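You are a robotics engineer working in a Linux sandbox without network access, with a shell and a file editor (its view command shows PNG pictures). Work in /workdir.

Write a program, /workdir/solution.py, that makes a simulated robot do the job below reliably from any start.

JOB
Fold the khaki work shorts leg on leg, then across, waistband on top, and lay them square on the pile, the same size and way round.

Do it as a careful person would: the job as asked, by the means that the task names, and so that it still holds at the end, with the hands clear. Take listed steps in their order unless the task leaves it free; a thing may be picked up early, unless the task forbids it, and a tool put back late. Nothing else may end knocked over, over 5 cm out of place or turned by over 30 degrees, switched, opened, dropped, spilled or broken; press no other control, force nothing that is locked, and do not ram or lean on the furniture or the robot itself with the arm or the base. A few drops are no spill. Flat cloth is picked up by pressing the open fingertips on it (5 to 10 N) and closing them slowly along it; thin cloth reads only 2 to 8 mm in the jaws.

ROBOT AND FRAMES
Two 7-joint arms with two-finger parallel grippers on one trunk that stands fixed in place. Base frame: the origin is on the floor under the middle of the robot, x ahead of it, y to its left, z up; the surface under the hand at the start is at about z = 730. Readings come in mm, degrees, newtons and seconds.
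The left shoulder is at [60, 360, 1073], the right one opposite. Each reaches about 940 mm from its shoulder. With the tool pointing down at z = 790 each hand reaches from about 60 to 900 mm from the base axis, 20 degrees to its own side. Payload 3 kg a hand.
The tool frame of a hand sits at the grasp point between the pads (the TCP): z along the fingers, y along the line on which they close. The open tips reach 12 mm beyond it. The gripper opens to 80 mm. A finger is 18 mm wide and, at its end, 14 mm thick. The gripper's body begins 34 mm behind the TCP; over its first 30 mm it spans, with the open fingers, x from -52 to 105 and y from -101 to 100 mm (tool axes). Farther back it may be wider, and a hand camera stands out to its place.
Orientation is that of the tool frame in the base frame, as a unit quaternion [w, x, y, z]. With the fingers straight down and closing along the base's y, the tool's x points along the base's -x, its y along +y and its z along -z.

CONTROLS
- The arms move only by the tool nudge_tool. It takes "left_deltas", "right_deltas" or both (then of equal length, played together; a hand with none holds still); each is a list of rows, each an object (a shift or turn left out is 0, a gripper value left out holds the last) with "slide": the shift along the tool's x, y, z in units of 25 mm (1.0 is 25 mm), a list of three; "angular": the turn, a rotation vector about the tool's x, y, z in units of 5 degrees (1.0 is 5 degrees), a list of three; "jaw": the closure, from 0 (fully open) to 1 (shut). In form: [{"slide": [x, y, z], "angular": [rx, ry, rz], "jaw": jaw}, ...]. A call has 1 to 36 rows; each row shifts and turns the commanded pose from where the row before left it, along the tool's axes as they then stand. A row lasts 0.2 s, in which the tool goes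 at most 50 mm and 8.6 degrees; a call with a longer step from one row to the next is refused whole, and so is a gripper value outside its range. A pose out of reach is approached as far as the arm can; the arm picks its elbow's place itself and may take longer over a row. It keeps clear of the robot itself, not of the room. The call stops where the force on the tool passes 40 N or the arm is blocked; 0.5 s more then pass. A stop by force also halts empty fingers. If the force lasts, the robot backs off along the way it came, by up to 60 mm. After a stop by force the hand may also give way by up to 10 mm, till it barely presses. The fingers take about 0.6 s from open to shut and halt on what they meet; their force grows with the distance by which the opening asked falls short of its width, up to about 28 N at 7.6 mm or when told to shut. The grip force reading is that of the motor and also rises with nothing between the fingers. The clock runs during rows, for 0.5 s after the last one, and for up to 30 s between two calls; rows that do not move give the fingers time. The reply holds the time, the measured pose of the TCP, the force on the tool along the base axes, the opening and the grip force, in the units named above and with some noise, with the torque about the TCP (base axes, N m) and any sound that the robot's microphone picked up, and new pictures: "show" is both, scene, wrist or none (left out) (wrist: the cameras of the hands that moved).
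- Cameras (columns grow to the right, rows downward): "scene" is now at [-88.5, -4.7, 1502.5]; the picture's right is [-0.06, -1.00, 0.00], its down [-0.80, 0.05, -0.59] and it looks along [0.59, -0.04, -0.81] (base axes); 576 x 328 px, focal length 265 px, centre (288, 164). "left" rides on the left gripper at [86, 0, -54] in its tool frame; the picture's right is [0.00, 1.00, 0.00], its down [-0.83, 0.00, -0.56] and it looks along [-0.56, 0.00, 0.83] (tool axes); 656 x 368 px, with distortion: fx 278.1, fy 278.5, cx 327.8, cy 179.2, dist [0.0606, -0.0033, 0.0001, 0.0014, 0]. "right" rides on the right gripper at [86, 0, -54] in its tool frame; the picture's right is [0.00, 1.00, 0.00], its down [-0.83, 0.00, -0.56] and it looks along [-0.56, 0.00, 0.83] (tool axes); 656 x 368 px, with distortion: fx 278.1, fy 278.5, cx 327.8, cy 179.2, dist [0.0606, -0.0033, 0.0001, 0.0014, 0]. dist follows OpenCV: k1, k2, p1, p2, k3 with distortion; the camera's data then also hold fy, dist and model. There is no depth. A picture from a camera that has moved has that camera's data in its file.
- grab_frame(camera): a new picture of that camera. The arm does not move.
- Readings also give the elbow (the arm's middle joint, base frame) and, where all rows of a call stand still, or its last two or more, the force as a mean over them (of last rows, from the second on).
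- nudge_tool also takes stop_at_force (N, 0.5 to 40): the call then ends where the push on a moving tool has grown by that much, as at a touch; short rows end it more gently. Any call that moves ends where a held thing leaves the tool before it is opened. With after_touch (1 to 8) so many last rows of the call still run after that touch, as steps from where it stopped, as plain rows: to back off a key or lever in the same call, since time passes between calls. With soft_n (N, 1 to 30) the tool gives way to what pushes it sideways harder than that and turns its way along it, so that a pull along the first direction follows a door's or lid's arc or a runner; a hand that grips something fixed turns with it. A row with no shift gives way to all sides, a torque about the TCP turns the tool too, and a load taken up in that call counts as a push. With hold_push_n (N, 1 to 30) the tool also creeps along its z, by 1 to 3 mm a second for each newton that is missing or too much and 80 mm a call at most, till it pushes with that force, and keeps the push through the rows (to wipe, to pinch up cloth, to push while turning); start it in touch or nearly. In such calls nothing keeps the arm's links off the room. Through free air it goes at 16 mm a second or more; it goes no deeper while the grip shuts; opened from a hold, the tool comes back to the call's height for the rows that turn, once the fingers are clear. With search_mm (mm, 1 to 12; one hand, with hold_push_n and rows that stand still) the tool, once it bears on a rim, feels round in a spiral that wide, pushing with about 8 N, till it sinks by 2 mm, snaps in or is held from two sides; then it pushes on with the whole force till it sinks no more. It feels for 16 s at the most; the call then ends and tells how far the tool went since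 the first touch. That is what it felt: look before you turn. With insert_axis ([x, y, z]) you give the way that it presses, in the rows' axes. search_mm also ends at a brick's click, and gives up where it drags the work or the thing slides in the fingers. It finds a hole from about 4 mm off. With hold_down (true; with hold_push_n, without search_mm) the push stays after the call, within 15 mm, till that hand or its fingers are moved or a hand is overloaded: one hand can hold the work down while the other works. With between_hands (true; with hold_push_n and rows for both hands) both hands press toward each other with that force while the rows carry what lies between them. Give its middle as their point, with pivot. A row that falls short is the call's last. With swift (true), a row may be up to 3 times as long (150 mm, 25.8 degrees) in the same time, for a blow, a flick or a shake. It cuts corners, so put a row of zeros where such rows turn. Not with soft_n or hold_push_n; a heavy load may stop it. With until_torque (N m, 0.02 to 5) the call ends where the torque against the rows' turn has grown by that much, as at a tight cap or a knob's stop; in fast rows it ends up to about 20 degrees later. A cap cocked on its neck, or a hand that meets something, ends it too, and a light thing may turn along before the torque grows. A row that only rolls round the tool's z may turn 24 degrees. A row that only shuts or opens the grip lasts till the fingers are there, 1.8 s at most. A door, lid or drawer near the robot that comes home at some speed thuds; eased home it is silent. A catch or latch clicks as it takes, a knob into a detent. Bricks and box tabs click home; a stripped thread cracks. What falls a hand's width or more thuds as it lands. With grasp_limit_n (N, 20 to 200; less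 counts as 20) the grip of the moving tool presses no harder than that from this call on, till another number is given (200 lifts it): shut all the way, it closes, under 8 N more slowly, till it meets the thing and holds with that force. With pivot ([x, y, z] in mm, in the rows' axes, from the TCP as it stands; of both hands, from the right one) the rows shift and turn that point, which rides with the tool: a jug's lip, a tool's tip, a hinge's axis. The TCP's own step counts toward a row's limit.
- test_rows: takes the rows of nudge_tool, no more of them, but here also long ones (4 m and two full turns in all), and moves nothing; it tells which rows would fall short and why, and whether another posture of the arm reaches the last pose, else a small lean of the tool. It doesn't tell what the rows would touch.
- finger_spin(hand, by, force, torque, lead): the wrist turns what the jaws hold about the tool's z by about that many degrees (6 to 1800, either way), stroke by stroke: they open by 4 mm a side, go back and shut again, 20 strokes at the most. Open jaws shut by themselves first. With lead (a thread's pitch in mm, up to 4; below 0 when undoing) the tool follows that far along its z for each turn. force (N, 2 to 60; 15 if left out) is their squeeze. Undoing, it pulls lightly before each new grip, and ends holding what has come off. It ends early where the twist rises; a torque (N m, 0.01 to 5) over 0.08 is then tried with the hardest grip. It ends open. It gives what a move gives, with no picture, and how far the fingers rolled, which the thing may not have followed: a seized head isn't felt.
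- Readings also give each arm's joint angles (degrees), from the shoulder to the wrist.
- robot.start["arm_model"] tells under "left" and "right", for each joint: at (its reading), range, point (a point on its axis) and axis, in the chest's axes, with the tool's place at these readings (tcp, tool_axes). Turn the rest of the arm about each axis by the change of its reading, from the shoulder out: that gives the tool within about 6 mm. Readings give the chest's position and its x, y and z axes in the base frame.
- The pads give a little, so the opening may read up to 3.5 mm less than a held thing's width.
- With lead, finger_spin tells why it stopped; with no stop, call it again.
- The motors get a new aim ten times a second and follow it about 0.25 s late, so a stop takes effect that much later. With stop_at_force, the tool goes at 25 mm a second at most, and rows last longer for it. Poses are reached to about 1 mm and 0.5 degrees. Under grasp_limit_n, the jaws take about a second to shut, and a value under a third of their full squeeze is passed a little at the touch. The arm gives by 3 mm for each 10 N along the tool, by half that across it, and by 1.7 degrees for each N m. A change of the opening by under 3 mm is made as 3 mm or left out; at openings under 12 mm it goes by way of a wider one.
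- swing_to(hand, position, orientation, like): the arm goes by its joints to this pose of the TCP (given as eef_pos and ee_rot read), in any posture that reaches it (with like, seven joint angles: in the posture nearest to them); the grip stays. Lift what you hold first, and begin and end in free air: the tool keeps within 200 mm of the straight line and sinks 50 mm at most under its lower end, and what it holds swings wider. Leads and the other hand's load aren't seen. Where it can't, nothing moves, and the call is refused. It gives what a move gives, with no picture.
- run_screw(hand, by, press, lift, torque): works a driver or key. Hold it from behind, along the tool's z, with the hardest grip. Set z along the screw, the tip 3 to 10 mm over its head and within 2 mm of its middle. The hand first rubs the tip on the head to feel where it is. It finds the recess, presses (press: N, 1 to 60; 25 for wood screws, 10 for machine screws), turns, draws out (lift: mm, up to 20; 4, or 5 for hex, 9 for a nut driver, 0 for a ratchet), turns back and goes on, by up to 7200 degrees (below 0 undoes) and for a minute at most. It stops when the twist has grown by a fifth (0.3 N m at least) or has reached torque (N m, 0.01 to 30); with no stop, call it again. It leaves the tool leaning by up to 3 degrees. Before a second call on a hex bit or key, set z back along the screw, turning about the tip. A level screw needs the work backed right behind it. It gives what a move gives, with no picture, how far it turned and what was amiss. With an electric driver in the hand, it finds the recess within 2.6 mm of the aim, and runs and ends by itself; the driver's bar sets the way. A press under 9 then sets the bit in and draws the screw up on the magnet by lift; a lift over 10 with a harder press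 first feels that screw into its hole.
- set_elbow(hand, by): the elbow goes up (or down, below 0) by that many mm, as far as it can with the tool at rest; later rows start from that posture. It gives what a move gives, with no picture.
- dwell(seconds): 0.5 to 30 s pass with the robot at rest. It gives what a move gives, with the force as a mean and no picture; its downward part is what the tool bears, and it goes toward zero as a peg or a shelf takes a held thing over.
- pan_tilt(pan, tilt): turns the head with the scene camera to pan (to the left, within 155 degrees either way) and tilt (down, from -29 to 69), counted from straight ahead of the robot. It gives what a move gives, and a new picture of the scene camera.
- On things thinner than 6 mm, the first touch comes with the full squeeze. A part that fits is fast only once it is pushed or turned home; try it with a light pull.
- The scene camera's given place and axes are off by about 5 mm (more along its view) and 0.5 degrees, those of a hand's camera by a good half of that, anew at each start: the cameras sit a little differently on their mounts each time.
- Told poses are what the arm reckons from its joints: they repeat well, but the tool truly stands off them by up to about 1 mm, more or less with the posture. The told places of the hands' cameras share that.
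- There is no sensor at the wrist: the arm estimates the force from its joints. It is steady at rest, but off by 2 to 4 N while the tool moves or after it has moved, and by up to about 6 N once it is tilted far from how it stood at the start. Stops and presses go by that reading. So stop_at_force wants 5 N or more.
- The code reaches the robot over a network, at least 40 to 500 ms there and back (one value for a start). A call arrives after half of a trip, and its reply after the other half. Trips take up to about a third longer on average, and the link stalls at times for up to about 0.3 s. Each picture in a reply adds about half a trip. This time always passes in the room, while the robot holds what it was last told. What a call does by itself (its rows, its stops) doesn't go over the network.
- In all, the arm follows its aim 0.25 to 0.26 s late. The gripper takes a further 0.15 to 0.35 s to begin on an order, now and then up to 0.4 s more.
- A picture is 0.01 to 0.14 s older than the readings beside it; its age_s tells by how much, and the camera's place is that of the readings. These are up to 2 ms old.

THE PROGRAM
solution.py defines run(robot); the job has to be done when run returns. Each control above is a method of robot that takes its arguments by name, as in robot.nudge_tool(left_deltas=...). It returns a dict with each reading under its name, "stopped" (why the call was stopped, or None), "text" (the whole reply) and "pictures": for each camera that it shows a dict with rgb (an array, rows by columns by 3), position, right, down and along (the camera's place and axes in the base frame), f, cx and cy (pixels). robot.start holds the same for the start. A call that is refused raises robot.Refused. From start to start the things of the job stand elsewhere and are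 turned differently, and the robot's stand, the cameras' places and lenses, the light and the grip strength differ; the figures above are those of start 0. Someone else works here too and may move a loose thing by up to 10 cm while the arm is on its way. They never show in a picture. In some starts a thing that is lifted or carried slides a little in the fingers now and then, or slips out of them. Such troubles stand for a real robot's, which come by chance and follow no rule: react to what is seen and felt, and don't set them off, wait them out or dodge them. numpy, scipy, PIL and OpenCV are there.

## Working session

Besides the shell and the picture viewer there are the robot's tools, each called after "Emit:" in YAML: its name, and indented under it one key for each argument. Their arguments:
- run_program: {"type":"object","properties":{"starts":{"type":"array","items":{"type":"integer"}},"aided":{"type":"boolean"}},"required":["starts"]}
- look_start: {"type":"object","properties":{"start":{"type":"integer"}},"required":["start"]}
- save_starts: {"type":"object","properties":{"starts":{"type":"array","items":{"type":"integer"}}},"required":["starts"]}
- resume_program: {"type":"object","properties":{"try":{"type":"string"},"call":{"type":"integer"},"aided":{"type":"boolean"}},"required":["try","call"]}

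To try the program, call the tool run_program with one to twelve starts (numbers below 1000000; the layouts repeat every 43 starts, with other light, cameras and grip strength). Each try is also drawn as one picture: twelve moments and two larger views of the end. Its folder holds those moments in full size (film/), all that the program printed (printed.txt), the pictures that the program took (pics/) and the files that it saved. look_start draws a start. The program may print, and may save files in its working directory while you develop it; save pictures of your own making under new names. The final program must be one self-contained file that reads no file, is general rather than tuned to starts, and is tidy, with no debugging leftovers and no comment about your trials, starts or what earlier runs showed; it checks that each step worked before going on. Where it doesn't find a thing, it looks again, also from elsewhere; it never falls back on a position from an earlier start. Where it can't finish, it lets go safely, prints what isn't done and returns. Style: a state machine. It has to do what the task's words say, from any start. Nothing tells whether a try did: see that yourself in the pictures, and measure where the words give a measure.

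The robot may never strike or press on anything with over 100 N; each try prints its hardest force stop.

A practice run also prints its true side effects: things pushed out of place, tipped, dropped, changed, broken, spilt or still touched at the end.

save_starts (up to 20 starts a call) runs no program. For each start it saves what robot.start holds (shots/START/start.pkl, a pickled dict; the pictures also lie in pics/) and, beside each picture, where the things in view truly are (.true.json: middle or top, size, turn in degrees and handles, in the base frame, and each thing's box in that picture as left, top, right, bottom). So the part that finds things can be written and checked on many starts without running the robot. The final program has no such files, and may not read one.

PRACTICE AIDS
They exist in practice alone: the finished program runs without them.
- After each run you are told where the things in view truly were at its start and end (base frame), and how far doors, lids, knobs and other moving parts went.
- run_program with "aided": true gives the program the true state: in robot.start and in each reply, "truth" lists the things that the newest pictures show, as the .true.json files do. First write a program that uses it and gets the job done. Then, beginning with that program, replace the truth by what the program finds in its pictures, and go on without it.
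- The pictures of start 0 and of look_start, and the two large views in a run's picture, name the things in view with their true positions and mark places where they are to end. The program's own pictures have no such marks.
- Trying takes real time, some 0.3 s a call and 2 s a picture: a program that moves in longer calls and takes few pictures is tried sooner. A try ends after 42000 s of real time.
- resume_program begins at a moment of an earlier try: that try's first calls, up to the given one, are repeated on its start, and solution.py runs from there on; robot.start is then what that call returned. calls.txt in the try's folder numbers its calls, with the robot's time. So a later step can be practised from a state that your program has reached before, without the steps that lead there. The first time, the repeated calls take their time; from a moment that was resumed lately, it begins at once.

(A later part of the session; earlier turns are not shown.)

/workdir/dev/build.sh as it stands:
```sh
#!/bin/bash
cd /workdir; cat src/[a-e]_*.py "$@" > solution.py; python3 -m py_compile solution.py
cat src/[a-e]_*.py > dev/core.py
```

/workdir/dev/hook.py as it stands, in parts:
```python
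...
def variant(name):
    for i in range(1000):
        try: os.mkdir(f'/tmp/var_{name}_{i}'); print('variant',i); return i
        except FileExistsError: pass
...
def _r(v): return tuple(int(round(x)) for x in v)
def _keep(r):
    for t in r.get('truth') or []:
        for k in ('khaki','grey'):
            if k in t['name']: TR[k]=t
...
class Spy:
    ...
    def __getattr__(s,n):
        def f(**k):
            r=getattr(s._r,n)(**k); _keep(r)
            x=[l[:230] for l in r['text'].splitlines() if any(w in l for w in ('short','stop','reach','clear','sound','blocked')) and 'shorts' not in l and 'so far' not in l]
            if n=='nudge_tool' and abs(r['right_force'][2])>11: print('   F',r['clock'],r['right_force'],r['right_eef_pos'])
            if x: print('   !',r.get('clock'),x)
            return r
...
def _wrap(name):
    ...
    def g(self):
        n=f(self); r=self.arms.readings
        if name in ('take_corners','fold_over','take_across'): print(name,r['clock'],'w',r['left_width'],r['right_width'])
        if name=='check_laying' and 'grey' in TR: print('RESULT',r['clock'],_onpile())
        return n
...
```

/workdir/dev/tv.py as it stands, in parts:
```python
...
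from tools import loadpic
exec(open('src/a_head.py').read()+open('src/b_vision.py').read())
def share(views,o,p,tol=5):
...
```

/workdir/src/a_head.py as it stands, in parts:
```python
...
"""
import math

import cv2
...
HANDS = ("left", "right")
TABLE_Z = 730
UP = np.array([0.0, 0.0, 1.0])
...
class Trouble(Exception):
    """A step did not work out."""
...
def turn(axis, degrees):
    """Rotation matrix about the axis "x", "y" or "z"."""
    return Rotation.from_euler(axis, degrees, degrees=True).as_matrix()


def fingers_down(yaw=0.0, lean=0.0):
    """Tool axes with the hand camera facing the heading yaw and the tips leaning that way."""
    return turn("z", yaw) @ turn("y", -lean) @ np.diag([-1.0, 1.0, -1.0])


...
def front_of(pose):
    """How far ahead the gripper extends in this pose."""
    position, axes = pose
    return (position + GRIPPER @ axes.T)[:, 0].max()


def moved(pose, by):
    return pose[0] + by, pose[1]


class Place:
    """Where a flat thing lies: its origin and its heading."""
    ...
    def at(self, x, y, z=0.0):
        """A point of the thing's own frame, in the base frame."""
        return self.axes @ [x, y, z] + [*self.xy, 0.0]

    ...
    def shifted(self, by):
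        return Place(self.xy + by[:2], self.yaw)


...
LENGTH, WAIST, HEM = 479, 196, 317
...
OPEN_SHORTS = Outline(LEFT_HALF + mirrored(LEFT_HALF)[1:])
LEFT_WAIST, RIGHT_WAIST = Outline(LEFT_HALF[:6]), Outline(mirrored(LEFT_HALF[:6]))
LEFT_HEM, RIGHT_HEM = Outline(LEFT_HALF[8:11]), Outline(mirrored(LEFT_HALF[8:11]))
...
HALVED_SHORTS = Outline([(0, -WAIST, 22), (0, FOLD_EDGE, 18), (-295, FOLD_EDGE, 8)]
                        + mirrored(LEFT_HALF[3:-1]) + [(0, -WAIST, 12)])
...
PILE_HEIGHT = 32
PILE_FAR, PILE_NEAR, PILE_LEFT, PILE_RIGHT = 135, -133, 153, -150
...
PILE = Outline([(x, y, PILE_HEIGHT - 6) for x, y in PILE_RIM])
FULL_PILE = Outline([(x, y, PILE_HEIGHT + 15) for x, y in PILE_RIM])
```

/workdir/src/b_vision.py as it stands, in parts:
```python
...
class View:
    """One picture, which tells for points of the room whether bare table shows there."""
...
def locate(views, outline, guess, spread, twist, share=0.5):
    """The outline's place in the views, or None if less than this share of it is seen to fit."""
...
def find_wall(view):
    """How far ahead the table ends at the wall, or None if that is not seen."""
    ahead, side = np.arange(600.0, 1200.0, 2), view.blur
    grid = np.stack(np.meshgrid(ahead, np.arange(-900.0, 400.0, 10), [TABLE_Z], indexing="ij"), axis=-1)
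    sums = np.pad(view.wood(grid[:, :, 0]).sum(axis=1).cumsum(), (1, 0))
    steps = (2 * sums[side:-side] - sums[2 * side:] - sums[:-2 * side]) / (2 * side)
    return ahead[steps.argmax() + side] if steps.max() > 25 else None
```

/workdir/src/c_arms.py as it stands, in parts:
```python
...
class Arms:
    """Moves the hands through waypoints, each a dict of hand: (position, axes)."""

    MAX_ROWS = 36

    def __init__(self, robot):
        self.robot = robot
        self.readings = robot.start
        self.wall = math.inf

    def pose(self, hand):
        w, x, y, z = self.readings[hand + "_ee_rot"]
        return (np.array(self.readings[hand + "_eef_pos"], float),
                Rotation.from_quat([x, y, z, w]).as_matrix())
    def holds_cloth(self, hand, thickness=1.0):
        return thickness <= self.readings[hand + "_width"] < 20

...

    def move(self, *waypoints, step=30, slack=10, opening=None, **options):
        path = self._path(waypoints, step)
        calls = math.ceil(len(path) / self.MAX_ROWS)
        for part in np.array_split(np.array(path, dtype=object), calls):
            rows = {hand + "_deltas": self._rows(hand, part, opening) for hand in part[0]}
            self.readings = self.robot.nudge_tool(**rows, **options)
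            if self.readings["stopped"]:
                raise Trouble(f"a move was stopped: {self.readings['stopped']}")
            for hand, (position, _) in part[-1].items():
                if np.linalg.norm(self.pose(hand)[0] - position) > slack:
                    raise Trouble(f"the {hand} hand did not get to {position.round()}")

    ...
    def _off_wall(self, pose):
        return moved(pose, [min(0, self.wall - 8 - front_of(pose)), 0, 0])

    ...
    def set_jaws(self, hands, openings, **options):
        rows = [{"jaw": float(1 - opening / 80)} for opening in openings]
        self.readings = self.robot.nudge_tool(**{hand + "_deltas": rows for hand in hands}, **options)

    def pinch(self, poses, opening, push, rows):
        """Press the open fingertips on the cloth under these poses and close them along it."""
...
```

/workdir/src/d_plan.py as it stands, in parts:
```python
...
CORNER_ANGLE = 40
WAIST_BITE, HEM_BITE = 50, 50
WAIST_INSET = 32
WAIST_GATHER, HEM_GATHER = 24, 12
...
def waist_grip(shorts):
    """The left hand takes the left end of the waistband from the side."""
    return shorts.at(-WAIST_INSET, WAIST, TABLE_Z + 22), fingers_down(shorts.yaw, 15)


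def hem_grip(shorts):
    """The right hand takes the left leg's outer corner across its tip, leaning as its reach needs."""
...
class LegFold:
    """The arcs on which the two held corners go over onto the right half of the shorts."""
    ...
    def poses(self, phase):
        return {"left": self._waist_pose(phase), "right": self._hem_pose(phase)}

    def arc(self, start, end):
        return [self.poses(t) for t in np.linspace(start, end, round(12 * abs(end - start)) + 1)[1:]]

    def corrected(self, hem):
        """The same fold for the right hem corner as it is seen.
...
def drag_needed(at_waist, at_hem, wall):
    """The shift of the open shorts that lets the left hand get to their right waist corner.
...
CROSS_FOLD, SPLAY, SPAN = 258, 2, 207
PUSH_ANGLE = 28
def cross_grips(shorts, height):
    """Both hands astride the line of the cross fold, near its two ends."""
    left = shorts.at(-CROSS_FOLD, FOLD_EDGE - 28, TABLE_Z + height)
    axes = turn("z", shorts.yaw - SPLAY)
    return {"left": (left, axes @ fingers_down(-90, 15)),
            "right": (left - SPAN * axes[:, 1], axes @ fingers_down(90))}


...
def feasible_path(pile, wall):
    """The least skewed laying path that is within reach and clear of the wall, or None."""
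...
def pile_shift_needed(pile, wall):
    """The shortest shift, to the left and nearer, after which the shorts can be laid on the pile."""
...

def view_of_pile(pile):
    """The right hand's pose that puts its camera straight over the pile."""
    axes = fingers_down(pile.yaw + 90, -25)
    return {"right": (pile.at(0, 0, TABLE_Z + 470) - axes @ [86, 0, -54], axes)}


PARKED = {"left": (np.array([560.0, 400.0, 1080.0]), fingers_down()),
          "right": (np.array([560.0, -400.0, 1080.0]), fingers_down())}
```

```bash
cd /workdir; cat > src/e_job.py <<'E'


# ---------------------------------------------------------------- the job

class Job:
    """The state machine. Each state does one step, checks it and returns the next state."""

    MAX_TROUBLES = 5
    MAX_PILE_MOVES = 4

    def __init__(self, robot):
        self.robot = robot
        self.arms = Arms(robot)
        self.shorts = self.at_waist = self.at_hem = self.fold = None
        self.pile = self.pile_by_head = None
        self.drawn = np.zeros(3)
        self.draws = self.pushes = 0
        self.way_back = []
        self.laid = False
        self.undone = ["folding the legs", "laying the shorts on the pile"]

    def run(self):
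        state, troubles = self.survey, 0
        while state:
            try:
                state = state()
            except (Trouble, self.robot.Refused) as trouble:
                print(f"{state.__name__}: {trouble}")
                troubles += 1
                self.let_go()
                state = self.survey if troubles < self.MAX_TROUBLES else self.finish

    def let_go(self):
        """Set down what the hands hold where they took it, open them and lift them clear."""
        arms, way_back, self.way_back = self.arms, self.way_back, []
        with contextlib.suppress(Trouble, self.robot.Refused):
            if way_back:
                arms.move(*way_back, step=20, slack=math.inf)
        with contextlib.suppress(Trouble, self.robot.Refused):
            arms.set_jaws(HANDS, [60, 60])
            arms.move({hand: moved(arms.pose(hand), [-15, 0, max(0, 900 - arms.pose(hand)[0][2])])
                       for hand in HANDS}, slack=math.inf)

    def overviews(self):
        """Views of the table from one place after another."""
        for pan in (HEAD_PAN, 0, -35):
            yield self.arms.head_view(pan)
        for hand, y in (("left", 100), ("right", -450)):
            self.arms.travel({**PARKED, hand: (np.array([480.0, y, 1180.0]), fingers_down(0, -20))})
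            yield self.arms.view(hand)

    def survey(self):
        """Find the wall, the pile and the shorts, and go on from how the shorts lie."""
        arms = self.arms
        arms.travel(PARKED)
        if self.laid:
            return self.return_pile
        arms.wall = find_wall(arms.view("right")) or find_wall(arms.view("left"))
        pile = spread = halved = None
        for view in self.overviews():
            arms.wall = arms.wall or find_wall(view)
            pile = pile or locate([view], PILE, Place((550, -520), 0), 300, 50, share=0.7)
            spread = spread or locate([view], OPEN_SHORTS, Place((800, 50), 0), 300, 40, share=0.8)
            if not spread and not halved:
                halved = locate([view], HALVED_SHORTS, Place((800, 50), 0), 300, 40, share=0.8)
            if arms.wall and pile and (spread or halved):
                self.pile, self.shorts = pile, spread or halved
                return self.take_corners if spread else self.bring_pile
        print("survey: the wall, the pile or the flat shorts were not found")
        return self.return_pile

    def corner_seen(self, hand, outline, guess):
        place = locate([self.arms.view(hand)], outline, guess, 60, 10, share=0.25)
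        if not place:
            raise Trouble(f"the {hand} hand does not see its corner of the shorts")
        return place

    def check_grips(self, thickness=1.0):
        for hand in HANDS:
            if not self.arms.holds_cloth(hand, thickness):
                raise Trouble(f"the {hand} hand does not hold the cloth")

    def take_corners(self):
        """Pinch the left leg's hem corner and then the waistband's left end."""
        arms, shorts = self.arms, self.shorts
        waist, (hem, _) = waist_grip(shorts), hem_grip(shorts)
        over_waist = moved(waist, shorts.axes @ [-20, 0, 100])
        arms.move({"left": moved(over_waist, 50 * UP), "right": (np.array([390.0, -50.0, 930.0]), hem[1])},
                  {"left": over_waist, "right": moved(hem, shorts.axes @ [13, -15, 100])}, step=40, slack=40)
        self.at_hem = self.corner_seen("right", LEFT_HEM, shorts)
        hem, _ = hem_grip(self.at_hem)
        arms.pinch({"right": hem}, CORNER_BITE, push=7, rows=5)
        arms.move({"right": hem})
        self.at_waist = self.corner_seen("left", LEFT_WAIST, shorts)
        arms.pinch({"left": waist_grip(self.at_waist)}, CORNER_BITE, push=7, rows=5)
        self.check_grips()
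        return self.draw_shorts

    def draw_shorts(self):
        """Slide the shorts by the held corners till the left hand can reach across them."""
        shift = drag_needed(self.at_waist, self.at_hem, self.arms.wall)
        at_waist, at_hem = self.at_waist.shifted(shift), self.at_hem.shifted(shift)
        hem, lean = hem_grip(at_hem)
        if shift.any():
            self.arms.move({"left": moved(waist_grip(at_waist), 6 * UP), "right": moved(hem, 8 * UP)},
                           step=12, slack=25)
            self.check_grips()
        left = self.shorts.axes[:, 1]
        self.fold = LegFold(at_waist.shifted(WAIST_GATHER * left), at_hem.shifted(HEM_GATHER * left), lean)
        return self.fold_over

    def fold_over(self):
        """Carry the corners most of the way over and look for the other hem corner."""
        fold = self.fold
        self.way_back = fold.arc(2 / 3, 0)
        self.arms.move(*fold.arc(0, 2 / 3))
        self.check_grips()
        self.fold = fold.corrected(self.corner_seen("right", RIGHT_HEM, fold.hem))
        return self.land_corners

    def land_corners(self):
        """Set the corners down on their mates and let them go."""
        arms, fold = self.arms, self.fold
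        arms.move(*fold.arc(2 / 3, 1), slack=20)
        self.way_back = []
        arms.set_jaws(HANDS, [40])
        arms.set_jaws(["right"], [80])
        end, axes = fold.poses(1), turn("z", fold.yaw)
        arms.move({"left": moved(end["left"], axes @ [0, 0, 50]),
                   "right": moved(end["right"], axes @ [-10, -15, 50])}, slack=40)
        arms.travel({"left": moved(end["left"], [-120, 60, 180]),
                     "right": (np.array([450.0, -200.0, 930.0]), end["right"][1])})
        self.shorts = Place(fold.waist.xy, fold.yaw)
        return self.bring_pile

    def look_at_pile(self, outline):
        """Measure the pile from above; returns the view."""
        for offset in ([0, 0, 0], [0, -60, 40], [-50, 40, 40]):
            self.arms.travel({**PARKED, "right": moved(view_of_pile(self.pile), offset)})
            view = self.arms.view("right")
            pile = locate([view], outline, self.pile, 110, 20, share=0.6 if outline is PILE else 0.4)
            if pile:
                self.pile = pile
                return view
        raise Trouble("the pile was not found")

    def pile_seen_by_head(self):
        return locate([self.arms.head_view(HEAD_PAN)], PILE, self.pile, 130, 20, share=0.6)

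    def bring_pile(self):
        """Measure the pile and see whether the shorts can be laid on it where it is."""
        self.look_at_pile(PILE)
        if not feasible_path(self.pile, self.arms.wall):
            return self.draw_pile
        self.pile_by_head = self.pile_seen_by_head()
        return self.take_across

    def draw_pile(self):
        """Slide the pile nearer under the fingertips."""
        arms, before = self.arms, self.pile
        self.draws += 1
        if self.draws > self.MAX_PILE_MOVES:
            print("draw_pile: the pile does not come within reach")
            return self.return_pile
        shift = pile_shift_needed(before, arms.wall)
        press = before.at(-5, 5, TABLE_Z + PILE_HEIGHT + 19), fingers_down(before.yaw + 90)
        arms.move({"right": moved(press, 60 * UP)}, {"right": press})
        arms.set_jaws(["right"], [80] * 12, hold_push_n=6)
        arms.move({"right": moved(arms.pose("right"), -4 * UP)})
        arms.move({"right": moved(arms.pose("right"), 1.1 * shift)}, step=6, slack=20)
        arms.move({"right": moved(arms.pose("right"), 80 * UP)})
        self.pile = before.shifted(shift)
        self.look_at_pile(PILE)
        self.drawn[:2] += self.pile.xy - before.xy
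        return self.bring_pile

    def take_across(self):
        """Check the first fold, pinch all layers along the cross fold and lift them."""
        arms, shorts = self.arms, self.shorts
        arms.travel({"left": (shorts.at(-CROSS_FOLD, 0, 1050), fingers_down(shorts.yaw - 90)),
                     "right": (shorts.at(-CROSS_FOLD, -270, 1050), fingers_down(shorts.yaw + 90))})
        shorts = locate([arms.view(hand) for hand in HANDS], HALVED_SHORTS, shorts, 110, 15, share=0.6)
        if not shorts:
            raise Trouble("the legs do not lie on each other")
        self.undone = ["laying the shorts on the pile"]
        arms.move(cross_grips(shorts, 120), step=40)
        arms.pinch(cross_grips(shorts, 30), 80, push=10, rows=14)
        self.check_grips(7)
        self.way_back = [cross_grips(shorts, 320), cross_grips(shorts, 50)]
        arms.move(cross_grips(shorts, 320), step=25)
        self.check_grips()
        return self.lay_on_pile

    def lay_on_pile(self):
        """Carry the hanging shorts over the pile, lay them down on it and let go."""
        arms = self.arms
        before, now = self.pile_by_head, self.pile_seen_by_head()
        if before and now and np.linalg.norm(now.xy - before.xy) > 15:
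            self.pile = Place(self.pile.xy + now.xy - before.xy, self.pile.yaw + now.yaw - before.yaw)
        path = feasible_path(self.pile, arms.wall)
        if not path:
            raise Trouble("the pile has been moved out of reach")
        arms.move(path[0], step=25)
        self.check_grips()
        self.way_back, self.laid = [], True
        arms.move(*path[1:], step=20)
        arms.set_jaws(HANDS, [40, 40])
        arms.move({hand: moved(pose, 20 * UP - 60 * pose[1][:, 2]) for hand, pose in path[-1].items()},
                  slack=40)
        arms.move({hand: moved(pose, self.pile.axes @ [60, 60 * (hand == "left"), 170])
                   for hand, pose in path[-1].items()}, opening=80, slack=math.inf)
        return self.check_laying

    def check_laying(self):
        self.arms.travel({**PARKED, "right": view_of_pile(self.pile)})
        self.arms.view("right")
        self.undone = []
        return self.return_pile

    def return_pile(self):
        """Push a pile that was drawn nearer back to its place, by the side of its lowest garment."""
        arms, before = self.arms, self.pile
        if np.linalg.norm(self.drawn) < 25 or self.pushes >= self.MAX_PILE_MOVES:
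            return self.finish
        touch, way = push_plan(before, -self.drawn)
        distance = np.linalg.norm(way)
        if distance < 12:
            return self.finish
        self.pushes += 1
        start, back = (moved(touch, way * share) for share in (-30 / distance, 1 - 30 / distance))
        arms.travel({**PARKED, "right": moved(start, 130 * UP)})
        arms.move({"right": start})
        arms.move({"right": moved(touch, way)}, step=8)
        arms.move({"right": back}, {"right": moved(back, 130 * UP)})
        self.pile = before.shifted(way)
        self.drawn += way
        expected = self.pile
        self.look_at_pile(FULL_PILE if self.laid else PILE)
        self.drawn[:2] += self.pile.xy - expected.xy
        return self.return_pile

    def finish(self):
        """Take the hands clear and tell what is left undone."""
        with contextlib.suppress(Trouble, self.robot.Refused):
            self.arms.travel(PARKED)
        if np.linalg.norm(self.drawn) > 45:
            self.undone.append("putting the pile back in its place")
        print("Not done: " + "; ".join(self.undone) if self.undone else "Done.")


def run(robot):
    Job(robot).run()
E
python3 - <<'E'
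def sub(f,a,b):
    s=open(f).read(); assert s.count(a)==1,(f,a,s.count(a)); open(f,'w').write(s.replace(a,b))
A,B,C,D='src/a_head.py','src/b_vision.py','src/c_arms.py','src/d_plan.py'
sub(A,'import math\n','import contextlib\nimport math\n')
sub(C,'self.wall = math.inf','self.wall = None')
sub(C,'''        return moved(pose, [min(0, self.wall - 8 - front_of(pose)), 0, 0])''','''        return moved(pose, [min(0, self.wall - 8 - front_of(pose)), 0, 0]) if self.wall else pose''')
sub(C,'''    def move(self,''','''    def head_view(self, pan):
        return View(self.robot.pan_tilt(pan=pan, tilt=52)["pictures"]["scene"], on_hand=False)

    def travel(self, poses):
        """Go through free air with open hands; an arm that has wound itself up swings there."""
        self.move(poses, step=40, slack=math.inf, opening=80)
        for hand, (position, axes) in poses.items():
            if np.linalg.norm(self.pose(hand)[0] - position) > 15:
                x, y, z, w = Rotation.from_matrix(axes).as_quat()
                self.readings = self.robot.swing_to(hand=hand, position=position.tolist(),
                                                    orientation=[w, x, y, z], like=self.EASY_POSTURE)

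    def move(self,''')
sub(C,'''    MAX_ROWS = 36
''','''    MAX_ROWS = 36
    EASY_POSTURE = [0, 0, 0, 120, 0, 55, -45]
''')
sub(D,'WAIST_BITE, HEM_BITE = 50, 50','CORNER_BITE = 50')
sub(D,'''    return {"right": (pile.at(0, 0, TABLE_Z + 470) - axes @ [86, 0, -54], axes)}
''','''    return pile.at(0, 0, TABLE_Z + 470) - axes @ [86, 0, -54], axes
''')
sub(D,'''def view_of_pile''','''def push_plan(pile, wanted):
    """Where the right hand meets the pile's left side, and as much of the shift as a push there gives."""
    forward, left, _ = wanted @ pile.axes
    slant = np.clip(math.degrees(math.atan2(forward, -left)), -PUSH_ANGLE, PUSH_ANGLE)
    direction = -turn("z", pile.yaw + slant)[:, 1]
    reach = PILE_LEFT + 22
    touch = pile.at(np.clip(-reach * math.tan(math.radians(slant)), -80, 80), reach, TABLE_Z + 20)
    return (touch, fingers_down(pile.yaw + 90, -30)), direction * max(0.0, wanted @ direction)


def view_of_pile''')
sub(D,'PARKED = {','HEAD_PAN = -18\nPARKED = {')
sub('dev/hook.py',"""        if name in ('take_corners','fold_over','take_across'): print(name,r['clock'],'w',r['left_width'],r['right_width'])""",
"""        if name in ('take_corners','take_across'): print(name,r['clock'],'w',r['left_width'],r['right_width'])
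        if name=='check_laying': print('   q',_r(r['right_joint angles']))""")
sub('dev/hook.py',"""            r=getattr(s._r,n)(**k); _keep(r)
""","""            r=getattr(s._r,n)(**k); _keep(r)
            if n=='swing_to': print('   SWING',r['clock'],k['hand'],_r(r[k['hand']+'_joint angles']))
""")
sub('dev/hook.py',"abs(r['right_force'][2])>11","abs(r['right_force'][2])>16")
sub('dev/hook.py',"if 'shorts' not in l" if False else "and 'shorts' not in l","and 'shorts' not in l and 'held thing left' not in l")
open('dev/hook.py','a').write('''_fp=feasible_path
_lay=Job.lay_on_pile
def lay_on_pile(self):
    p=_fp(self.pile,self.arms.wall); v=p[0]['right'][0]-p[0]['left'][0]
    print('   wall',self.arms.wall,'pile',self.pile.xy.round(1),round(self.pile.yaw,1),'skew',round(math.degrees(math.asin(v[2]/210))),'drawn',_r(self.drawn[:2]))
    return _lay(self)
Job.lay_on_pile=lay_on_pile
''')
E
dev/build.sh dev/hook.py
```

```text
(no output)
```

Emit:
run_program:
  starts: [14,17,0,3,8,11]
  aided: true

```text
start 14: the program ran to its end; ended at 109 s after 47 calls; force stops 0; side effects: none; picture: runs/045_start14/film.png
truly, at the start (base frame, mm): khaki work shorts middle [575.0, 62.0, 733.0], its own corners (two of the hem, then the upper outer ends) [[320.0, 366.0, 736.0], [355.0, -268.0, 736.0], [827.0, -122.0, 736.0], [805.0, 270.0, 741.0]], the middle of its top edge [817.0, 76.0, 732.0], 100% lying open; folded grey shorts middle [481.0, -522.0, 754.0], turned -103.0 degrees; folded blue shorts middle [479.0, -511.0, 738.0], turned -105.0 degrees
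truly, at the end (base frame, mm): khaki work shorts middle [462.0, -502.0, 773.0], its own corners (two of the hem, then the upper outer ends) [[483.0, -667.0, 764.0], [506.0, -681.0, 762.0], [599.0, -591.0, 768.0], [590.0, -580.0, 784.0]], the middle of its top edge [637.0, -403.0, 779.0], 30% lying open; folded grey shorts middle [481.0, -522.0, 754.0], turned -103.0 degrees; folded blue shorts middle [479.0, -511.0, 738.0], turned -105.0 degrees
take_corners 39.0 w 8.1 3.0
   drag [-20.  20.]
   RIGHT_HEM (786, 141) 10.3 sh 1.00 err (1, -5) moved (43, -21)
   HALVED_SHORTS (788, 130) 9.1 sh 0.96 TRUE yaw 8.4 at (791, 130) wl-wr (-5, 9, 16) hl-hr (10, 13, 13) neck (2, -5, 744) top 762
take_across 83.4 w 7.8 9.3
   wall 846.0 pile [ 474.6 -524.9] -12.2 skew 20 drawn (0, 0)
   q (87, 72, -115, 132, 40, 80, -128)
RESULT 105.2 a -145..130 n -149..152 size 301x275 top 799 C [(-145, -110, 782), (60, -149, 762), (125, 151, 779), (-121, 152, 778)] hl,hr,wr,wl [(35, -141, 764), (60, -149, 762), (130, -41, 768), (119, -32, 784)] neck (125, 151, 779)
Done.

start 17: the program ran to its end; ended at 141 s after 64 calls; force stops 0; side effects: none; picture: runs/045_start17/film.png
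truly, at the start (base frame, mm): khaki work shorts middle [533.0, 20.0, 733.0], its own corners (two of the hem, then the upper outer ends) [[279.0, 324.0, 737.0], [312.0, -309.0, 736.0], [785.0, -165.0, 737.0], [763.0, 227.0, 741.0]], the middle of its top edge [775.0, 33.0, 732.0], 100% lying open; folded grey shorts middle [588.0, -574.0, 754.0], turned -112.0 degrees; folded blue shorts middle [594.0, -559.0, 738.0], turned -115.0 degrees
truly, at the end (base frame, mm): khaki work shorts middle [572.0, -548.0, 771.0], its own corners (two of the hem, then the upper outer ends) [[566.0, -713.0, 764.0], [600.0, -723.0, 777.0], [694.0, -642.0, 763.0], [682.0, -662.0, 776.0]], the middle of its top edge [755.0, -487.0, 785.0], 32% lying open; folded grey shorts middle [577.0, -575.0, 754.0], turned -111.0 degrees; folded blue shorts middle [582.0, -561.0, 738.0], turned -114.0 degrees
take_corners 32.7 w 3.9 3.4
   drag [ 0. 35.]
   RIGHT_HEM (771, 110) 8.9 sh 0.86 err (2, -3) moved (34, -16)
   HALVED_SHORTS (771, 95) 10.0 sh 0.83 TRUE yaw 8.2 at (772, 107) wl-wr (1, -19, 17) hl-hr (18, -22, 7) neck (0, -28, 754) top 755
take_across 97.7 w 7.5 9.8
   wall 852.0 pile [ 560.9 -446.9] -23.0 skew 30 drawn (-30, 128)
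   ! 115.6 ['right hand out of reach, approached as far as the arm can: row 5 (row 5: joint 5, 6 at its end (1 is at the shoulder); short by 7.0 mm and 2.0 degrees)']
   SWING 118.3 left (-34, -9, 29, 126, 5, 62, -8)
   SWING 123.1 right (-6, 1, 10, 111, -22, 81, -57)
   q (-6, 1, 10, 111, -22, 81, -57)
RESULT 123.1 a -136..134 n -132..157 size 289x270 top 797 C [(-136, -130, 780), (77, -129, 777), (134, 157, 769), (-121, 157, 779)] hl,hr,wr,wl [(41, -132, 764), (77, -129, 777), (134, -19, 763), (130, -43, 776)] neck (134, 147, 785)
   FULL_PILE (576, -573) -21.9 sh 0.68 err (-1, 2) -0.9
Done.

start 0: the program ran to its end; ended at 76 s after 33 calls; force stops 0; side effects: none; picture: runs/045_start0/film.png
truly, at the start (base frame, mm): khaki work shorts middle [533.0, -30.0, 733.0], its own corners (two of the hem, then the upper outer ends) [[279.0, 274.0, 737.0], [312.0, -359.0, 736.0], [785.0, -215.0, 737.0], [764.0, 177.0, 741.0]], the middle of its top edge [775.0, -17.0, 732.0], 100% lying open; folded grey shorts middle [455.0, -535.0, 754.0], turned -89.0 degrees; folded blue shorts middle [447.0, -537.0, 738.0], turned -92.0 degrees
truly, at the end (base frame, mm): khaki work shorts middle [516.0, 48.0, 735.0], its own corners (two of the hem, then the upper outer ends) [[285.0, 342.0, 745.0], [331.0, -289.0, 734.0], [786.0, -104.0, 736.0], [653.0, 255.0, 736.0]], the middle of its top edge [757.0, 90.0, 732.0], 88% lying open; folded grey shorts middle [455.0, -535.0, 754.0], turned -89.0 degrees; folded blue shorts middle [447.0, -537.0, 738.0], turned -92.0 degrees
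take_corners 38.9 w 8.8 2.8
   drag [ 0. 70.]
fold_over: a move was stopped: stopped in row 6 (left hand): the held thing left the tool; the commanded pose is now the measured one
   OPEN_SHORTS NONE
   HALVED_SHORTS NONE
   OPEN_SHORTS NONE
   HALVED_SHORTS NONE
   OPEN_SHORTS NONE
   HALVED_SHORTS NONE
   OPEN_SHORTS NONE
   HALVED_SHORTS NONE
   OPEN_SHORTS NONE
   HALVED_SHORTS NONE
survey: the wall, the pile or the flat shorts were not found
Not done: folding the legs; laying the shorts on the pile

start 3: the program ran to its end; ended at 158 s after 71 calls; force stops 0; side effects: none; picture: runs/045_start3/film.png
truly, at the start (base frame, mm): khaki work shorts middle [533.0, -80.0, 733.0], its own corners (two of the hem, then the upper outer ends) [[279.0, 224.0, 737.0], [312.0, -409.0, 736.0], [785.0, -265.0, 737.0], [763.0, 127.0, 741.0]], the middle of its top edge [775.0, -67.0, 732.0], 100% lying open; folded grey shorts middle [584.0, -673.0, 754.0], turned -93.0 degrees; folded blue shorts middle [575.0, -669.0, 738.0], turned -96.0 degrees
truly, at the end (base frame, mm): khaki work shorts middle [553.0, -653.0, 772.0], its own corners (two of the hem, then the upper outer ends) [[594.0, -810.0, 768.0], [625.0, -824.0, 759.0], [701.0, -711.0, 766.0], [695.0, -719.0, 781.0]], the middle of its top edge [710.0, -527.0, 780.0], 31% lying open; folded grey shorts middle [567.0, -672.0, 754.0], turned -95.0 degrees; folded blue shorts middle [561.0, -666.0, 738.0], turned -99.0 degrees
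take_corners 34.8 w 3.2 2.7
   drag [  0. 130.]
   RIGHT_HEM (763, 112) 9.9 sh 0.86 err (2, -1) moved (35, -18)
   HALVED_SHORTS (770, 93) 7.7 sh 0.97 TRUE yaw 8.4 at (766, 100) wl-wr (9, -1, 17) hl-hr (16, 9, 10) neck (3, -9, 740) top 759
take_across 115.3 w 7.7 7.7
   wall 850.0 pile [ 521.5 -554.6] -2.2 skew 20 drawn (-61, 117)
   q (-134, 22, 132, 128, -43, 74, -73)
RESULT 139.1 a -134..135 n -146..159 size 305x269 top 801 C [(-124, 148, 796), (-134, -119, 790), (71, -146, 760), (129, 159, 769)] hl,hr,wr,wl [(39, -134, 768), (71, -146, 760), (135, -26, 766), (130, -34, 781)] neck (129, 158, 780)
   FULL_PILE (560, -674) -4.8 sh 0.72 err (-7, -2) 0.2
Done.

start 8: the program ran to its end; ended at 197 s after 81 calls; force stops 0; side effects: none; picture: runs/045_start8/film.png
truly, at the start (base frame, mm): khaki work shorts middle [533.0, 70.0, 733.0], its own corners (two of the hem, then the upper outer ends) [[279.0, 374.0, 737.0], [312.0, -259.0, 736.0], [785.0, -115.0, 737.0], [763.0, 277.0, 741.0]], the middle of its top edge [775.0, 83.0, 732.0], 100% lying open; folded grey shorts middle [592.0, -495.0, 754.0], turned -111.0 degrees; folded blue shorts middle [597.0, -481.0, 738.0], turned -114.0 degrees
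truly, at the end (base frame, mm): khaki work shorts middle [560.0, -472.0, 771.0], its own corners (two of the hem, then the upper outer ends) [[544.0, -630.0, 763.0], [579.0, -658.0, 756.0], [679.0, -578.0, 766.0], [672.0, -578.0, 780.0]], the middle of its top edge [748.0, -402.0, 777.0], 32% lying open; folded grey shorts middle [566.0, -494.0, 754.0], turned -113.0 degrees; folded blue shorts middle [573.0, -481.0, 738.0], turned -115.0 degrees
take_corners 41.5 w 6.7 3.4
   drag [0. 0.]
   RIGHT_HEM (764, 121) 5.9 sh 0.98 err (1, 2) moved (16, 0)
   HALVED_SHORTS (762, 113) 5.5 sh 0.98 TRUE yaw 5.6 at (765, 115) wl-wr (3, 3, 16) hl-hr (11, 17, 9) neck (1, -8, 740) top 756
take_across 148.8 w 8.4 13.7
   wall 848.0 pile [ 563.  -424.4] -19.0 skew 25 drawn (-25, 70)
   ! 169.7 ['right hand out of reach, approached as far as the arm can: row 5 (row 5: joint 5, 6 at its end (1 is at the shoulder); short by 7.0 mm and 2.0 degrees)']
   SWING 173.2 left (-33, -9, 28, 127, 5, 62, -8)
   SWING 177.9 right (-19, 0, 25, 112, -23, 80, -58)
   q (-19, 0, 25, 112, -23, 80, -58)
RESULT 177.9 a -139..137 n -147..154 size 301x276 top 799 C [(-139, -123, 786), (74, -147, 755), (134, 154, 777), (-118, 154, 793)] hl,hr,wr,wl [(32, -134, 763), (74, -147, 755), (137, -36, 766), (130, -38, 780)] neck (134, 154, 777)
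   FULL_PILE (556, -493) -23.8 sh 0.79 err (-10, 1) -0.8
Done.

start 11: the program ran to its end; ended at 124 s after 62 calls; force stops 0; side effects: none; picture: runs/045_start11/film.png
truly, at the start (base frame, mm): khaki work shorts middle [583.0, 70.0, 733.0], its own corners (two of the hem, then the upper outer ends) [[329.0, 374.0, 737.0], [362.0, -259.0, 736.0], [835.0, -115.0, 737.0], [813.0, 277.0, 741.0]], the middle of its top edge [825.0, 83.0, 732.0], 100% lying open; folded grey shorts middle [648.0, -508.0, 754.0], turned -88.0 degrees; folded blue shorts middle [640.0, -509.0, 738.0], turned -90.0 degrees
truly, at the end (base frame, mm): khaki work shorts middle [616.0, -493.0, 772.0], its own corners (two of the hem, then the upper outer ends) [[633.0, -629.0, 763.0], [695.0, -650.0, 760.0], [766.0, -551.0, 767.0], [759.0, -550.0, 781.0]], the middle of its top edge [769.0, -362.0, 776.0], 31% lying open; folded grey shorts middle [629.0, -516.0, 754.0], turned -92.0 degrees; folded blue shorts middle [621.0, -515.0, 738.0], turned -95.0 degrees
take_corners 28.0 w 6.3 2.8
   drag [ 0. 50.]
   RIGHT_HEM (808, 179) 8.7 sh 1.00 err (0, 1) moved (22, -11)
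   HALVED_SHORTS (811, 168) 7.8 sh 0.98 TRUE yaw 7.3 at (812, 165) wl-wr (4, 7, 16) hl-hr (6, 15, 12) neck (2, -5, 740) top 759
take_across 86.9 w 7.8 13.8
   wall 896.0 pile [ 617.5 -490.2] -0.0 skew 30 drawn (-28, 20)
   q (-131, -1, 130, 113, -26, 68, -80)
RESULT 108.3 a -123..138 n -131..160 size 291x261 top 801 C [(-119, 151, 783), (-123, -129, 775), (79, -130, 771), (133, 160, 776)] hl,hr,wr,wl [(8, -113, 763), (71, -131, 760), (138, -29, 767), (131, -29, 781)] neck (133, 160, 776)
   FULL_PILE (623, -517) -1.9 sh 0.74 err (-6, -1) 0.1
Done.
```

View /workdir/runs/045_start0/film.png

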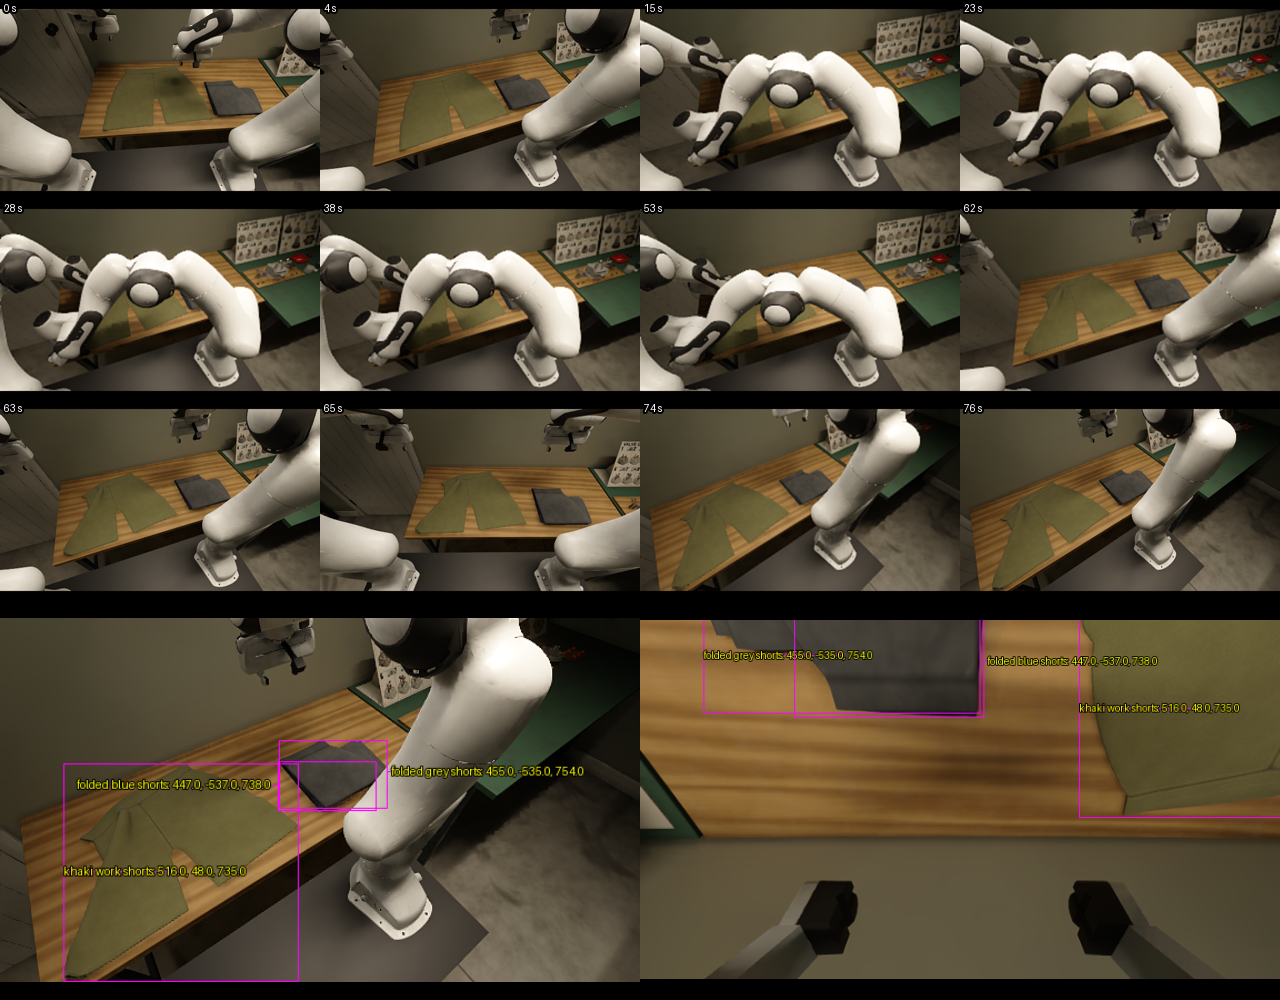

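```bash
cd /workdir; cat runs/045_start0/calls.txt | tr '\n' ';'; ls runs/045_start0 runs/045_start0/pics | tr '\n' ' '; grep -h take_corners runs/03[45]*/printed.txt
```

```text
1 2.0 s nudge_tool;2 2.3 s grab_frame;3 3.9 s pan_tilt;4 8.9 s nudge_tool;5 9.2 s grab_frame;6 10.8 s nudge_tool;7 12.0 s nudge_tool;8 14.7 s nudge_tool;9 22.5 s nudge_tool;10 23.7 s nudge_tool;11 24.6 s nudge_tool;12 24.9 s grab_frame;13 26.4 s nudge_tool;14 27.6 s nudge_tool;15 30.3 s nudge_tool;16 37.8 s nudge_tool;17 38.9 s nudge_tool;18 41.1 s nudge_tool;19 43.0 s nudge_tool;20 47.9 s nudge_tool;21 52.9 s nudge_tool;22 54.7 s nudge_tool;23 56.8 s nudge_tool;24 61.7 s nudge_tool;25 62.0 s grab_frame;26 63.4 s pan_tilt;27 65.3 s pan_tilt;28 67.3 s pan_tilt;29 70.5 s nudge_tool;30 70.7 s grab_frame;31 73.7 s nudge_tool;32 74.0 s grab_frame;33 75.9 s nudge_tool;runs/045_start0: calls.txt film film.png pics printed.txt solution.py  runs/045_start0/pics: 000_left.json 000_left.png 000_right.json 000_right.png 000_scene.json 000_scene.png 002_right.json 002_right.png 003_scene.json 003_scene.png 006_right.json 006_right.png 015_left.json 015_left.png 033_right.json 033_right.png 034_scene.json 034_scene.png 035_scene.json 035_scene.png 036_scene.json 036_scene.png 038_left.json 038_left.png 041_right.json 041_right.png take_corners 37.4 w 8.2 2.7
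take_corners 32.3 w 5.5 3.1
take_corners 35.1 w 5.8 2.9
take_corners 28.2 w 4.6 3.1
take_corners 31.3 w 3.1 2.5
take_corners 29.1 w 6.2 3.3
take_corners 33.2 w 6.8 2.8
take_corners 30.8 w 6.4 2.9
take_corners 37.2 w 7.6 2.9
take_corners 32.2 w 4.0 3.0
take_corners 31.3 w 3.1 2.5
take_corners 30.8 w 6.4 3.1
```

```bash
cd /workdir; cat > dev/slip1.py <<'E'
def slip_run(self):
    i=variant('slip1'); arms=self.arms; r=arms.readings
    print('w',r['left_width'],r['right_width'],r['left_finger_force'],r['left_eef_pos'],r['left_force'])
    p,R=arms.pose('left'); yaw=math.degrees(math.atan2(-R[1,0],-R[0,0])); at_waist=Place(p-turn('z',yaw)@[-WAIST_INSET,WAIST,0],yaw)
    p,R=arms.pose('right'); lean=math.degrees(math.asin(R[2,0]))*-1; y2=math.degrees(math.atan2(-R[1,0],-R[0,0]))-CORNER_ANGLE
    at_hem=Place(p-turn('z',y2)@[-LENGTH+8,HEM-9,0],y2); lean=hem_grip(at_hem)[1]
    left=at_waist.axes[:,1]
    fold=LegFold(at_waist.shifted(WAIST_GATHER*left),at_hem.shifted(HEM_GATHER*left),lean)
    arms.view('left')
    for w in fold.arc(0,2/3):
        try: arms.move(w)
        except Trouble as t: print(t)
        r=arms.readings; print(r['clock'],'w',r['left_width'],r['right_width'],r['left_finger_force'],r['left_eef_pos'],r['left_force'],r['right_force']); arms.view('left')
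Job.run=slip_run
E
dev/build.sh dev/hook.py dev/slip1.py
```

```text
(no output)
```

Emit:
resume_program:
  try: "045_start0"
  call: 18
  aided: true

```text
start 0: the program ran to its end; ended at 57 s after 17 calls; force stops 0; side effects: work shorts is still touched; picture: runs/046_start0/film.png
truly, at the start (base frame, mm): khaki work shorts middle [533.0, -30.0, 733.0], its own corners (two of the hem, then the upper outer ends) [[279.0, 274.0, 737.0], [312.0, -359.0, 736.0], [785.0, -215.0, 737.0], [764.0, 177.0, 741.0]], the middle of its top edge [775.0, -17.0, 732.0], 100% lying open; folded grey shorts middle [455.0, -535.0, 754.0], turned -89.0 degrees; folded blue shorts middle [447.0, -537.0, 738.0], turned -92.0 degrees
truly, at the end (base frame, mm): khaki work shorts middle [533.0, -46.0, 759.0], its own corners (two of the hem, then the upper outer ends) [[303.0, -103.0, 897.0], [331.0, -289.0, 734.0], [785.0, -113.0, 735.0], [758.0, 8.0, 843.0]], the middle of its top edge [766.0, 78.0, 732.0], 57% lying open
variant 0
w 8.2 2.8 4.5 [712.6, 262.5, 754.2] [-0.7, -0.2, 0.0]
43.4 w 2.9 2.8 25.9 [714.1, 257.0, 777.8] [-1.4, -1.3, -1.2] [-1.8, -0.9, 0.6]
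45.1 w 2.9 2.8 25.5 [715.6, 239.3, 804.8] [-1.9, -0.7, 0.4] [-1.2, -0.8, 1.8]
47.4 w 2.8 2.8 26.8 [717.1, 212.6, 828.9] [-1.0, -0.3, -0.7] [-0.9, -1.1, -0.3]
49.3 w 2.8 2.8 26.4 [720.7, 174.2, 846.9] [-3.5, -0.4, -2.1] [-0.7, -1.5, 0.7]
51.2 w 2.8 2.8 25.9 [722.2, 133.6, 859.5] [-1.8, -0.1, 0.6] [-0.8, -0.9, 1.6]
53.1 w 2.8 2.8 26.2 [726.2, 86.7, 863.4] [-2.6, -0.3, -1.2] [0.9, 0.5, 0.0]
55.0 w 2.9 2.8 26.3 [727.9, 43.5, 861.0] [-3.1, -0.7, -0.5] [1.3, 1.7, 1.5]
56.8 w 2.8 2.8 26.3 [731.0, 0.6, 851.5] [-3.3, -0.7, 0.2] [1.8, -0.8, 1.1]
```

```bash
cd /workdir; cat > dev/peek.py <<'E'
def peek_run(self):
    arms=self.arms; r=arms.readings
    print(r['text'][:900])
    arms.view('left'); arms.view('right'); arms.view('scene')
    r=self.robot.dwell(seconds=1); print(r['left_width'],r['left_finger_force'],r['right_width'],r['right_finger_force'])
Job.run=peek_run
E
dev/build.sh dev/hook.py dev/peek.py
```

```text
(no output)
```

Emit:
resume_program:
  try: "045_start0"
  call: 19
  aided: true

```text
start 0: the program ran to its end; ended at 46 s after 4 calls; force stops 0; side effects: work shorts is still touched; picture: runs/047_start0/film.png
truly, at the start (base frame, mm): khaki work shorts middle [533.0, -30.0, 733.0], its own corners (two of the hem, then the upper outer ends) [[279.0, 274.0, 737.0], [312.0, -359.0, 736.0], [785.0, -215.0, 737.0], [764.0, 177.0, 741.0]], the middle of its top edge [775.0, -17.0, 732.0], 100% lying open; folded grey shorts middle [455.0, -535.0, 754.0], turned -89.0 degrees; folded blue shorts middle [447.0, -537.0, 738.0], turned -92.0 degrees
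truly, at the end (base frame, mm): khaki work shorts middle [523.0, 53.0, 739.0], its own corners (two of the hem, then the upper outer ends) [[288.0, 263.0, 854.0], [331.0, -289.0, 734.0], [786.0, -108.0, 736.0], [733.0, 279.0, 739.0]], the middle of its top edge [762.0, 86.0, 732.0], 97% lying open
clock: 43.0
left_eef_pos: [718.5, 219.2, 822.1]
left_ee_rot: [0.136, -0.056, 0.989, 0.01]
left_force: [-0.5, -0.3, -0.6]
left_wrist_torque: [-0.1, -0.05, -0.13]
left_width: 0.0
left_finger_force: 12.6
left_joint angles: [14.4, 37.0, -2.6, 109.5, -11.6, 19.1, 29.5]
left_elbow: [309.0, 300.0, 1276.2]
right_eef_pos: [288.4, 262.6, 861.3]
right_ee_rot: [-0.056, -0.312, 0.948, 0.002]
right_force: [-1.7, -2.0, 0.2]
right_wrist_torque: [0.28, -0.34, -0.01]
right_width: 2.8
right_finger_force: 12.4
right_joint angles: [49.3, 38.9, 22.6, 96.9, -11.5, 51.1, 38.8]
right_elbow: [204.2, -144.1, 1271.0]
left joints allow a turn about the tool's z of: [270.0, -120.0]
right joints allow a turn about the tool's z of: [110.0, -270.0]
chest position: [0.0, -0.2, 1073.1]
chest axes: [[1.0, -0.0001, -0.0001], [0.0001, 1.0, 0.0], [0.0001, 0.0, 1.0]]
head pan, tilt: [-17.9, 52.1]
stopped in row 6 (left hand): 
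0.0 12.9 2.8 13.0
```

Emit:
resume_program:
  try: "045_start0"
  call: 16
  aided: true

```text
start 0: the program ran to its end; ended at 41 s after 4 calls; force stops 0; side effects: work shorts is still touched; picture: runs/048_start0/film.png
truly, at the start (base frame, mm): khaki work shorts middle [533.0, -30.0, 733.0], its own corners (two of the hem, then the upper outer ends) [[279.0, 274.0, 737.0], [312.0, -359.0, 736.0], [785.0, -215.0, 737.0], [764.0, 177.0, 741.0]], the middle of its top edge [775.0, -17.0, 732.0], 100% lying open; folded grey shorts middle [455.0, -535.0, 754.0], turned -89.0 degrees; folded blue shorts middle [447.0, -537.0, 738.0], turned -92.0 degrees
truly, at the end (base frame, mm): khaki work shorts middle [526.0, -8.0, 732.0], its own corners (two of the hem, then the upper outer ends) [[284.0, 267.0, 739.0], [318.0, -347.0, 734.0], [784.0, -182.0, 736.0], [746.0, 199.0, 743.0]], the middle of its top edge [766.0, 13.0, 732.0], 100% lying open
clock: 37.8
left_eef_pos: [716.6, 190.6, 747.1]
left_ee_rot: [0.131, -0.024, 0.991, 0.002]
left_force: [-1.0, -1.3, 7.0]
left_mean force: [-1.09, -1.4, 6.88]
left_wrist_torque: [-0.16, 0.08, 0.12]
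left_width: 8.8
left_finger_force: 6.6
left_joint angles: [15.8, 47.5, -1.9, 104.3, -12.4, 14.2, 29.1]
left_elbow: [338.0, 284.1, 1225.8]
right_eef_pos: [284.4, 267.6, 746.1]
right_ee_rot: [-0.05, -0.367, 0.929, -0.02]
right_force: [-0.2, -0.5, 0.7]
right_mean force: [-0.2, -0.52, 0.56]
right_wrist_torque: [0.09, -0.11, -0.01]
right_width: 2.8
right_finger_force: 12.6
right_joint angles: [53.0, 52.8, 19.4, 90.8, -18.4, 45.3, 36.5]
right_elbow: [218.0, -105.0, 1201.9]
left joints allow a turn about the tool's z of: [270.0, -120.0]
chest position: [-0.3, -0.2, 1073.1]
chest axes: [[1.0, 0.0, 0.0002], [0.0, 1.0, 0.0001], [-0.0002, -0.0001, 1.0]]
head pan, tilt: [-17.9, 52.1]
8.8 6.7 2.8 12.7
```

```bash
cd /workdir; cat > dev/grip1.py <<'E'
def grip_run(self):
    i=variant('grip1'); arms=self.arms
    def show(t):
        r=arms.readings; print('  ',t,r['clock'],'w',r['left_width'],r['right_width'],'f',r['left_finger_force'],r['right_finger_force'],'z',r['left_eef_pos'][2],r['left_force'][2])
    show('start')
    if i==0:
        for k in range(2): arms.set_jaws(HANDS,[0,0,0]); show('again')
        arms.set_jaws(HANDS,[0,0,0],grasp_limit_n=60); show('limit60')
        arms.set_jaws(HANDS,[0,0,0],grasp_limit_n=200); show('limit200')
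        arms.set_jaws(HANDS,[0,0,0]); show('again')
    if i==1:
        for k in range(8):
            arms.move({h:moved(arms.pose(h),4*UP) for h in HANDS}); show('up4')
    if i==2:
        for k in range(8):
            arms.move({h:moved(arms.pose(h),4*UP) for h in HANDS},opening=0); show('up4 shut')
    if i==3:
        arms.set_jaws(['left'],[14]); show('14'); arms.set_jaws(['left'],[0,0]); show('0')
        for k in range(5):
            arms.move({h:moved(arms.pose(h),6*UP) for h in HANDS}); show('up6')
    arms.view('left')
Job.run=grip_run
E
dev/build.sh dev/hook.py dev/grip1.py; rm -rf /tmp/var_grip1_*
```

```text
(no output)
```

Emit:
resume_program:
  try: "045_start0"
  call: 17
  aided: true

```text
start 0: the program ran to its end; ended at 46 s after 6 calls; force stops 0; side effects: work shorts is still touched; picture: runs/049_start0/film.png
truly, at the start (base frame, mm): khaki work shorts middle [533.0, -30.0, 733.0], its own corners (two of the hem, then the upper outer ends) [[279.0, 274.0, 737.0], [312.0, -359.0, 736.0], [785.0, -215.0, 737.0], [764.0, 177.0, 741.0]], the middle of its top edge [775.0, -17.0, 732.0], 100% lying open; folded grey shorts middle [455.0, -535.0, 754.0], turned -89.0 degrees; folded blue shorts middle [447.0, -537.0, 738.0], turned -92.0 degrees
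truly, at the end (base frame, mm): khaki work shorts middle [526.0, -8.0, 732.0], its own corners (two of the hem, then the upper outer ends) [[284.0, 267.0, 739.0], [318.0, -347.0, 734.0], [784.0, -182.0, 736.0], [746.0, 199.0, 743.0]], the middle of its top edge [766.0, 13.0, 732.0], 100% lying open
variant 0
   start 38.9 w 8.8 2.8 f 6.6 12.6 z 747.1 7.1
   again 40.3 w 8.8 2.8 f 6.0 12.9 z 747.1 6.9
   again 41.6 w 8.8 2.8 f 5.4 12.7 z 747.1 7.0
   limit60 43.0 w 8.8 2.8 f 6.4 13.0 z 747.1 7.0
   limit200 44.3 w 8.8 2.8 f 6.4 12.4 z 747.1 6.9
   again 45.7 w 8.8 2.8 f 6.1 12.7 z 747.1 6.8
```

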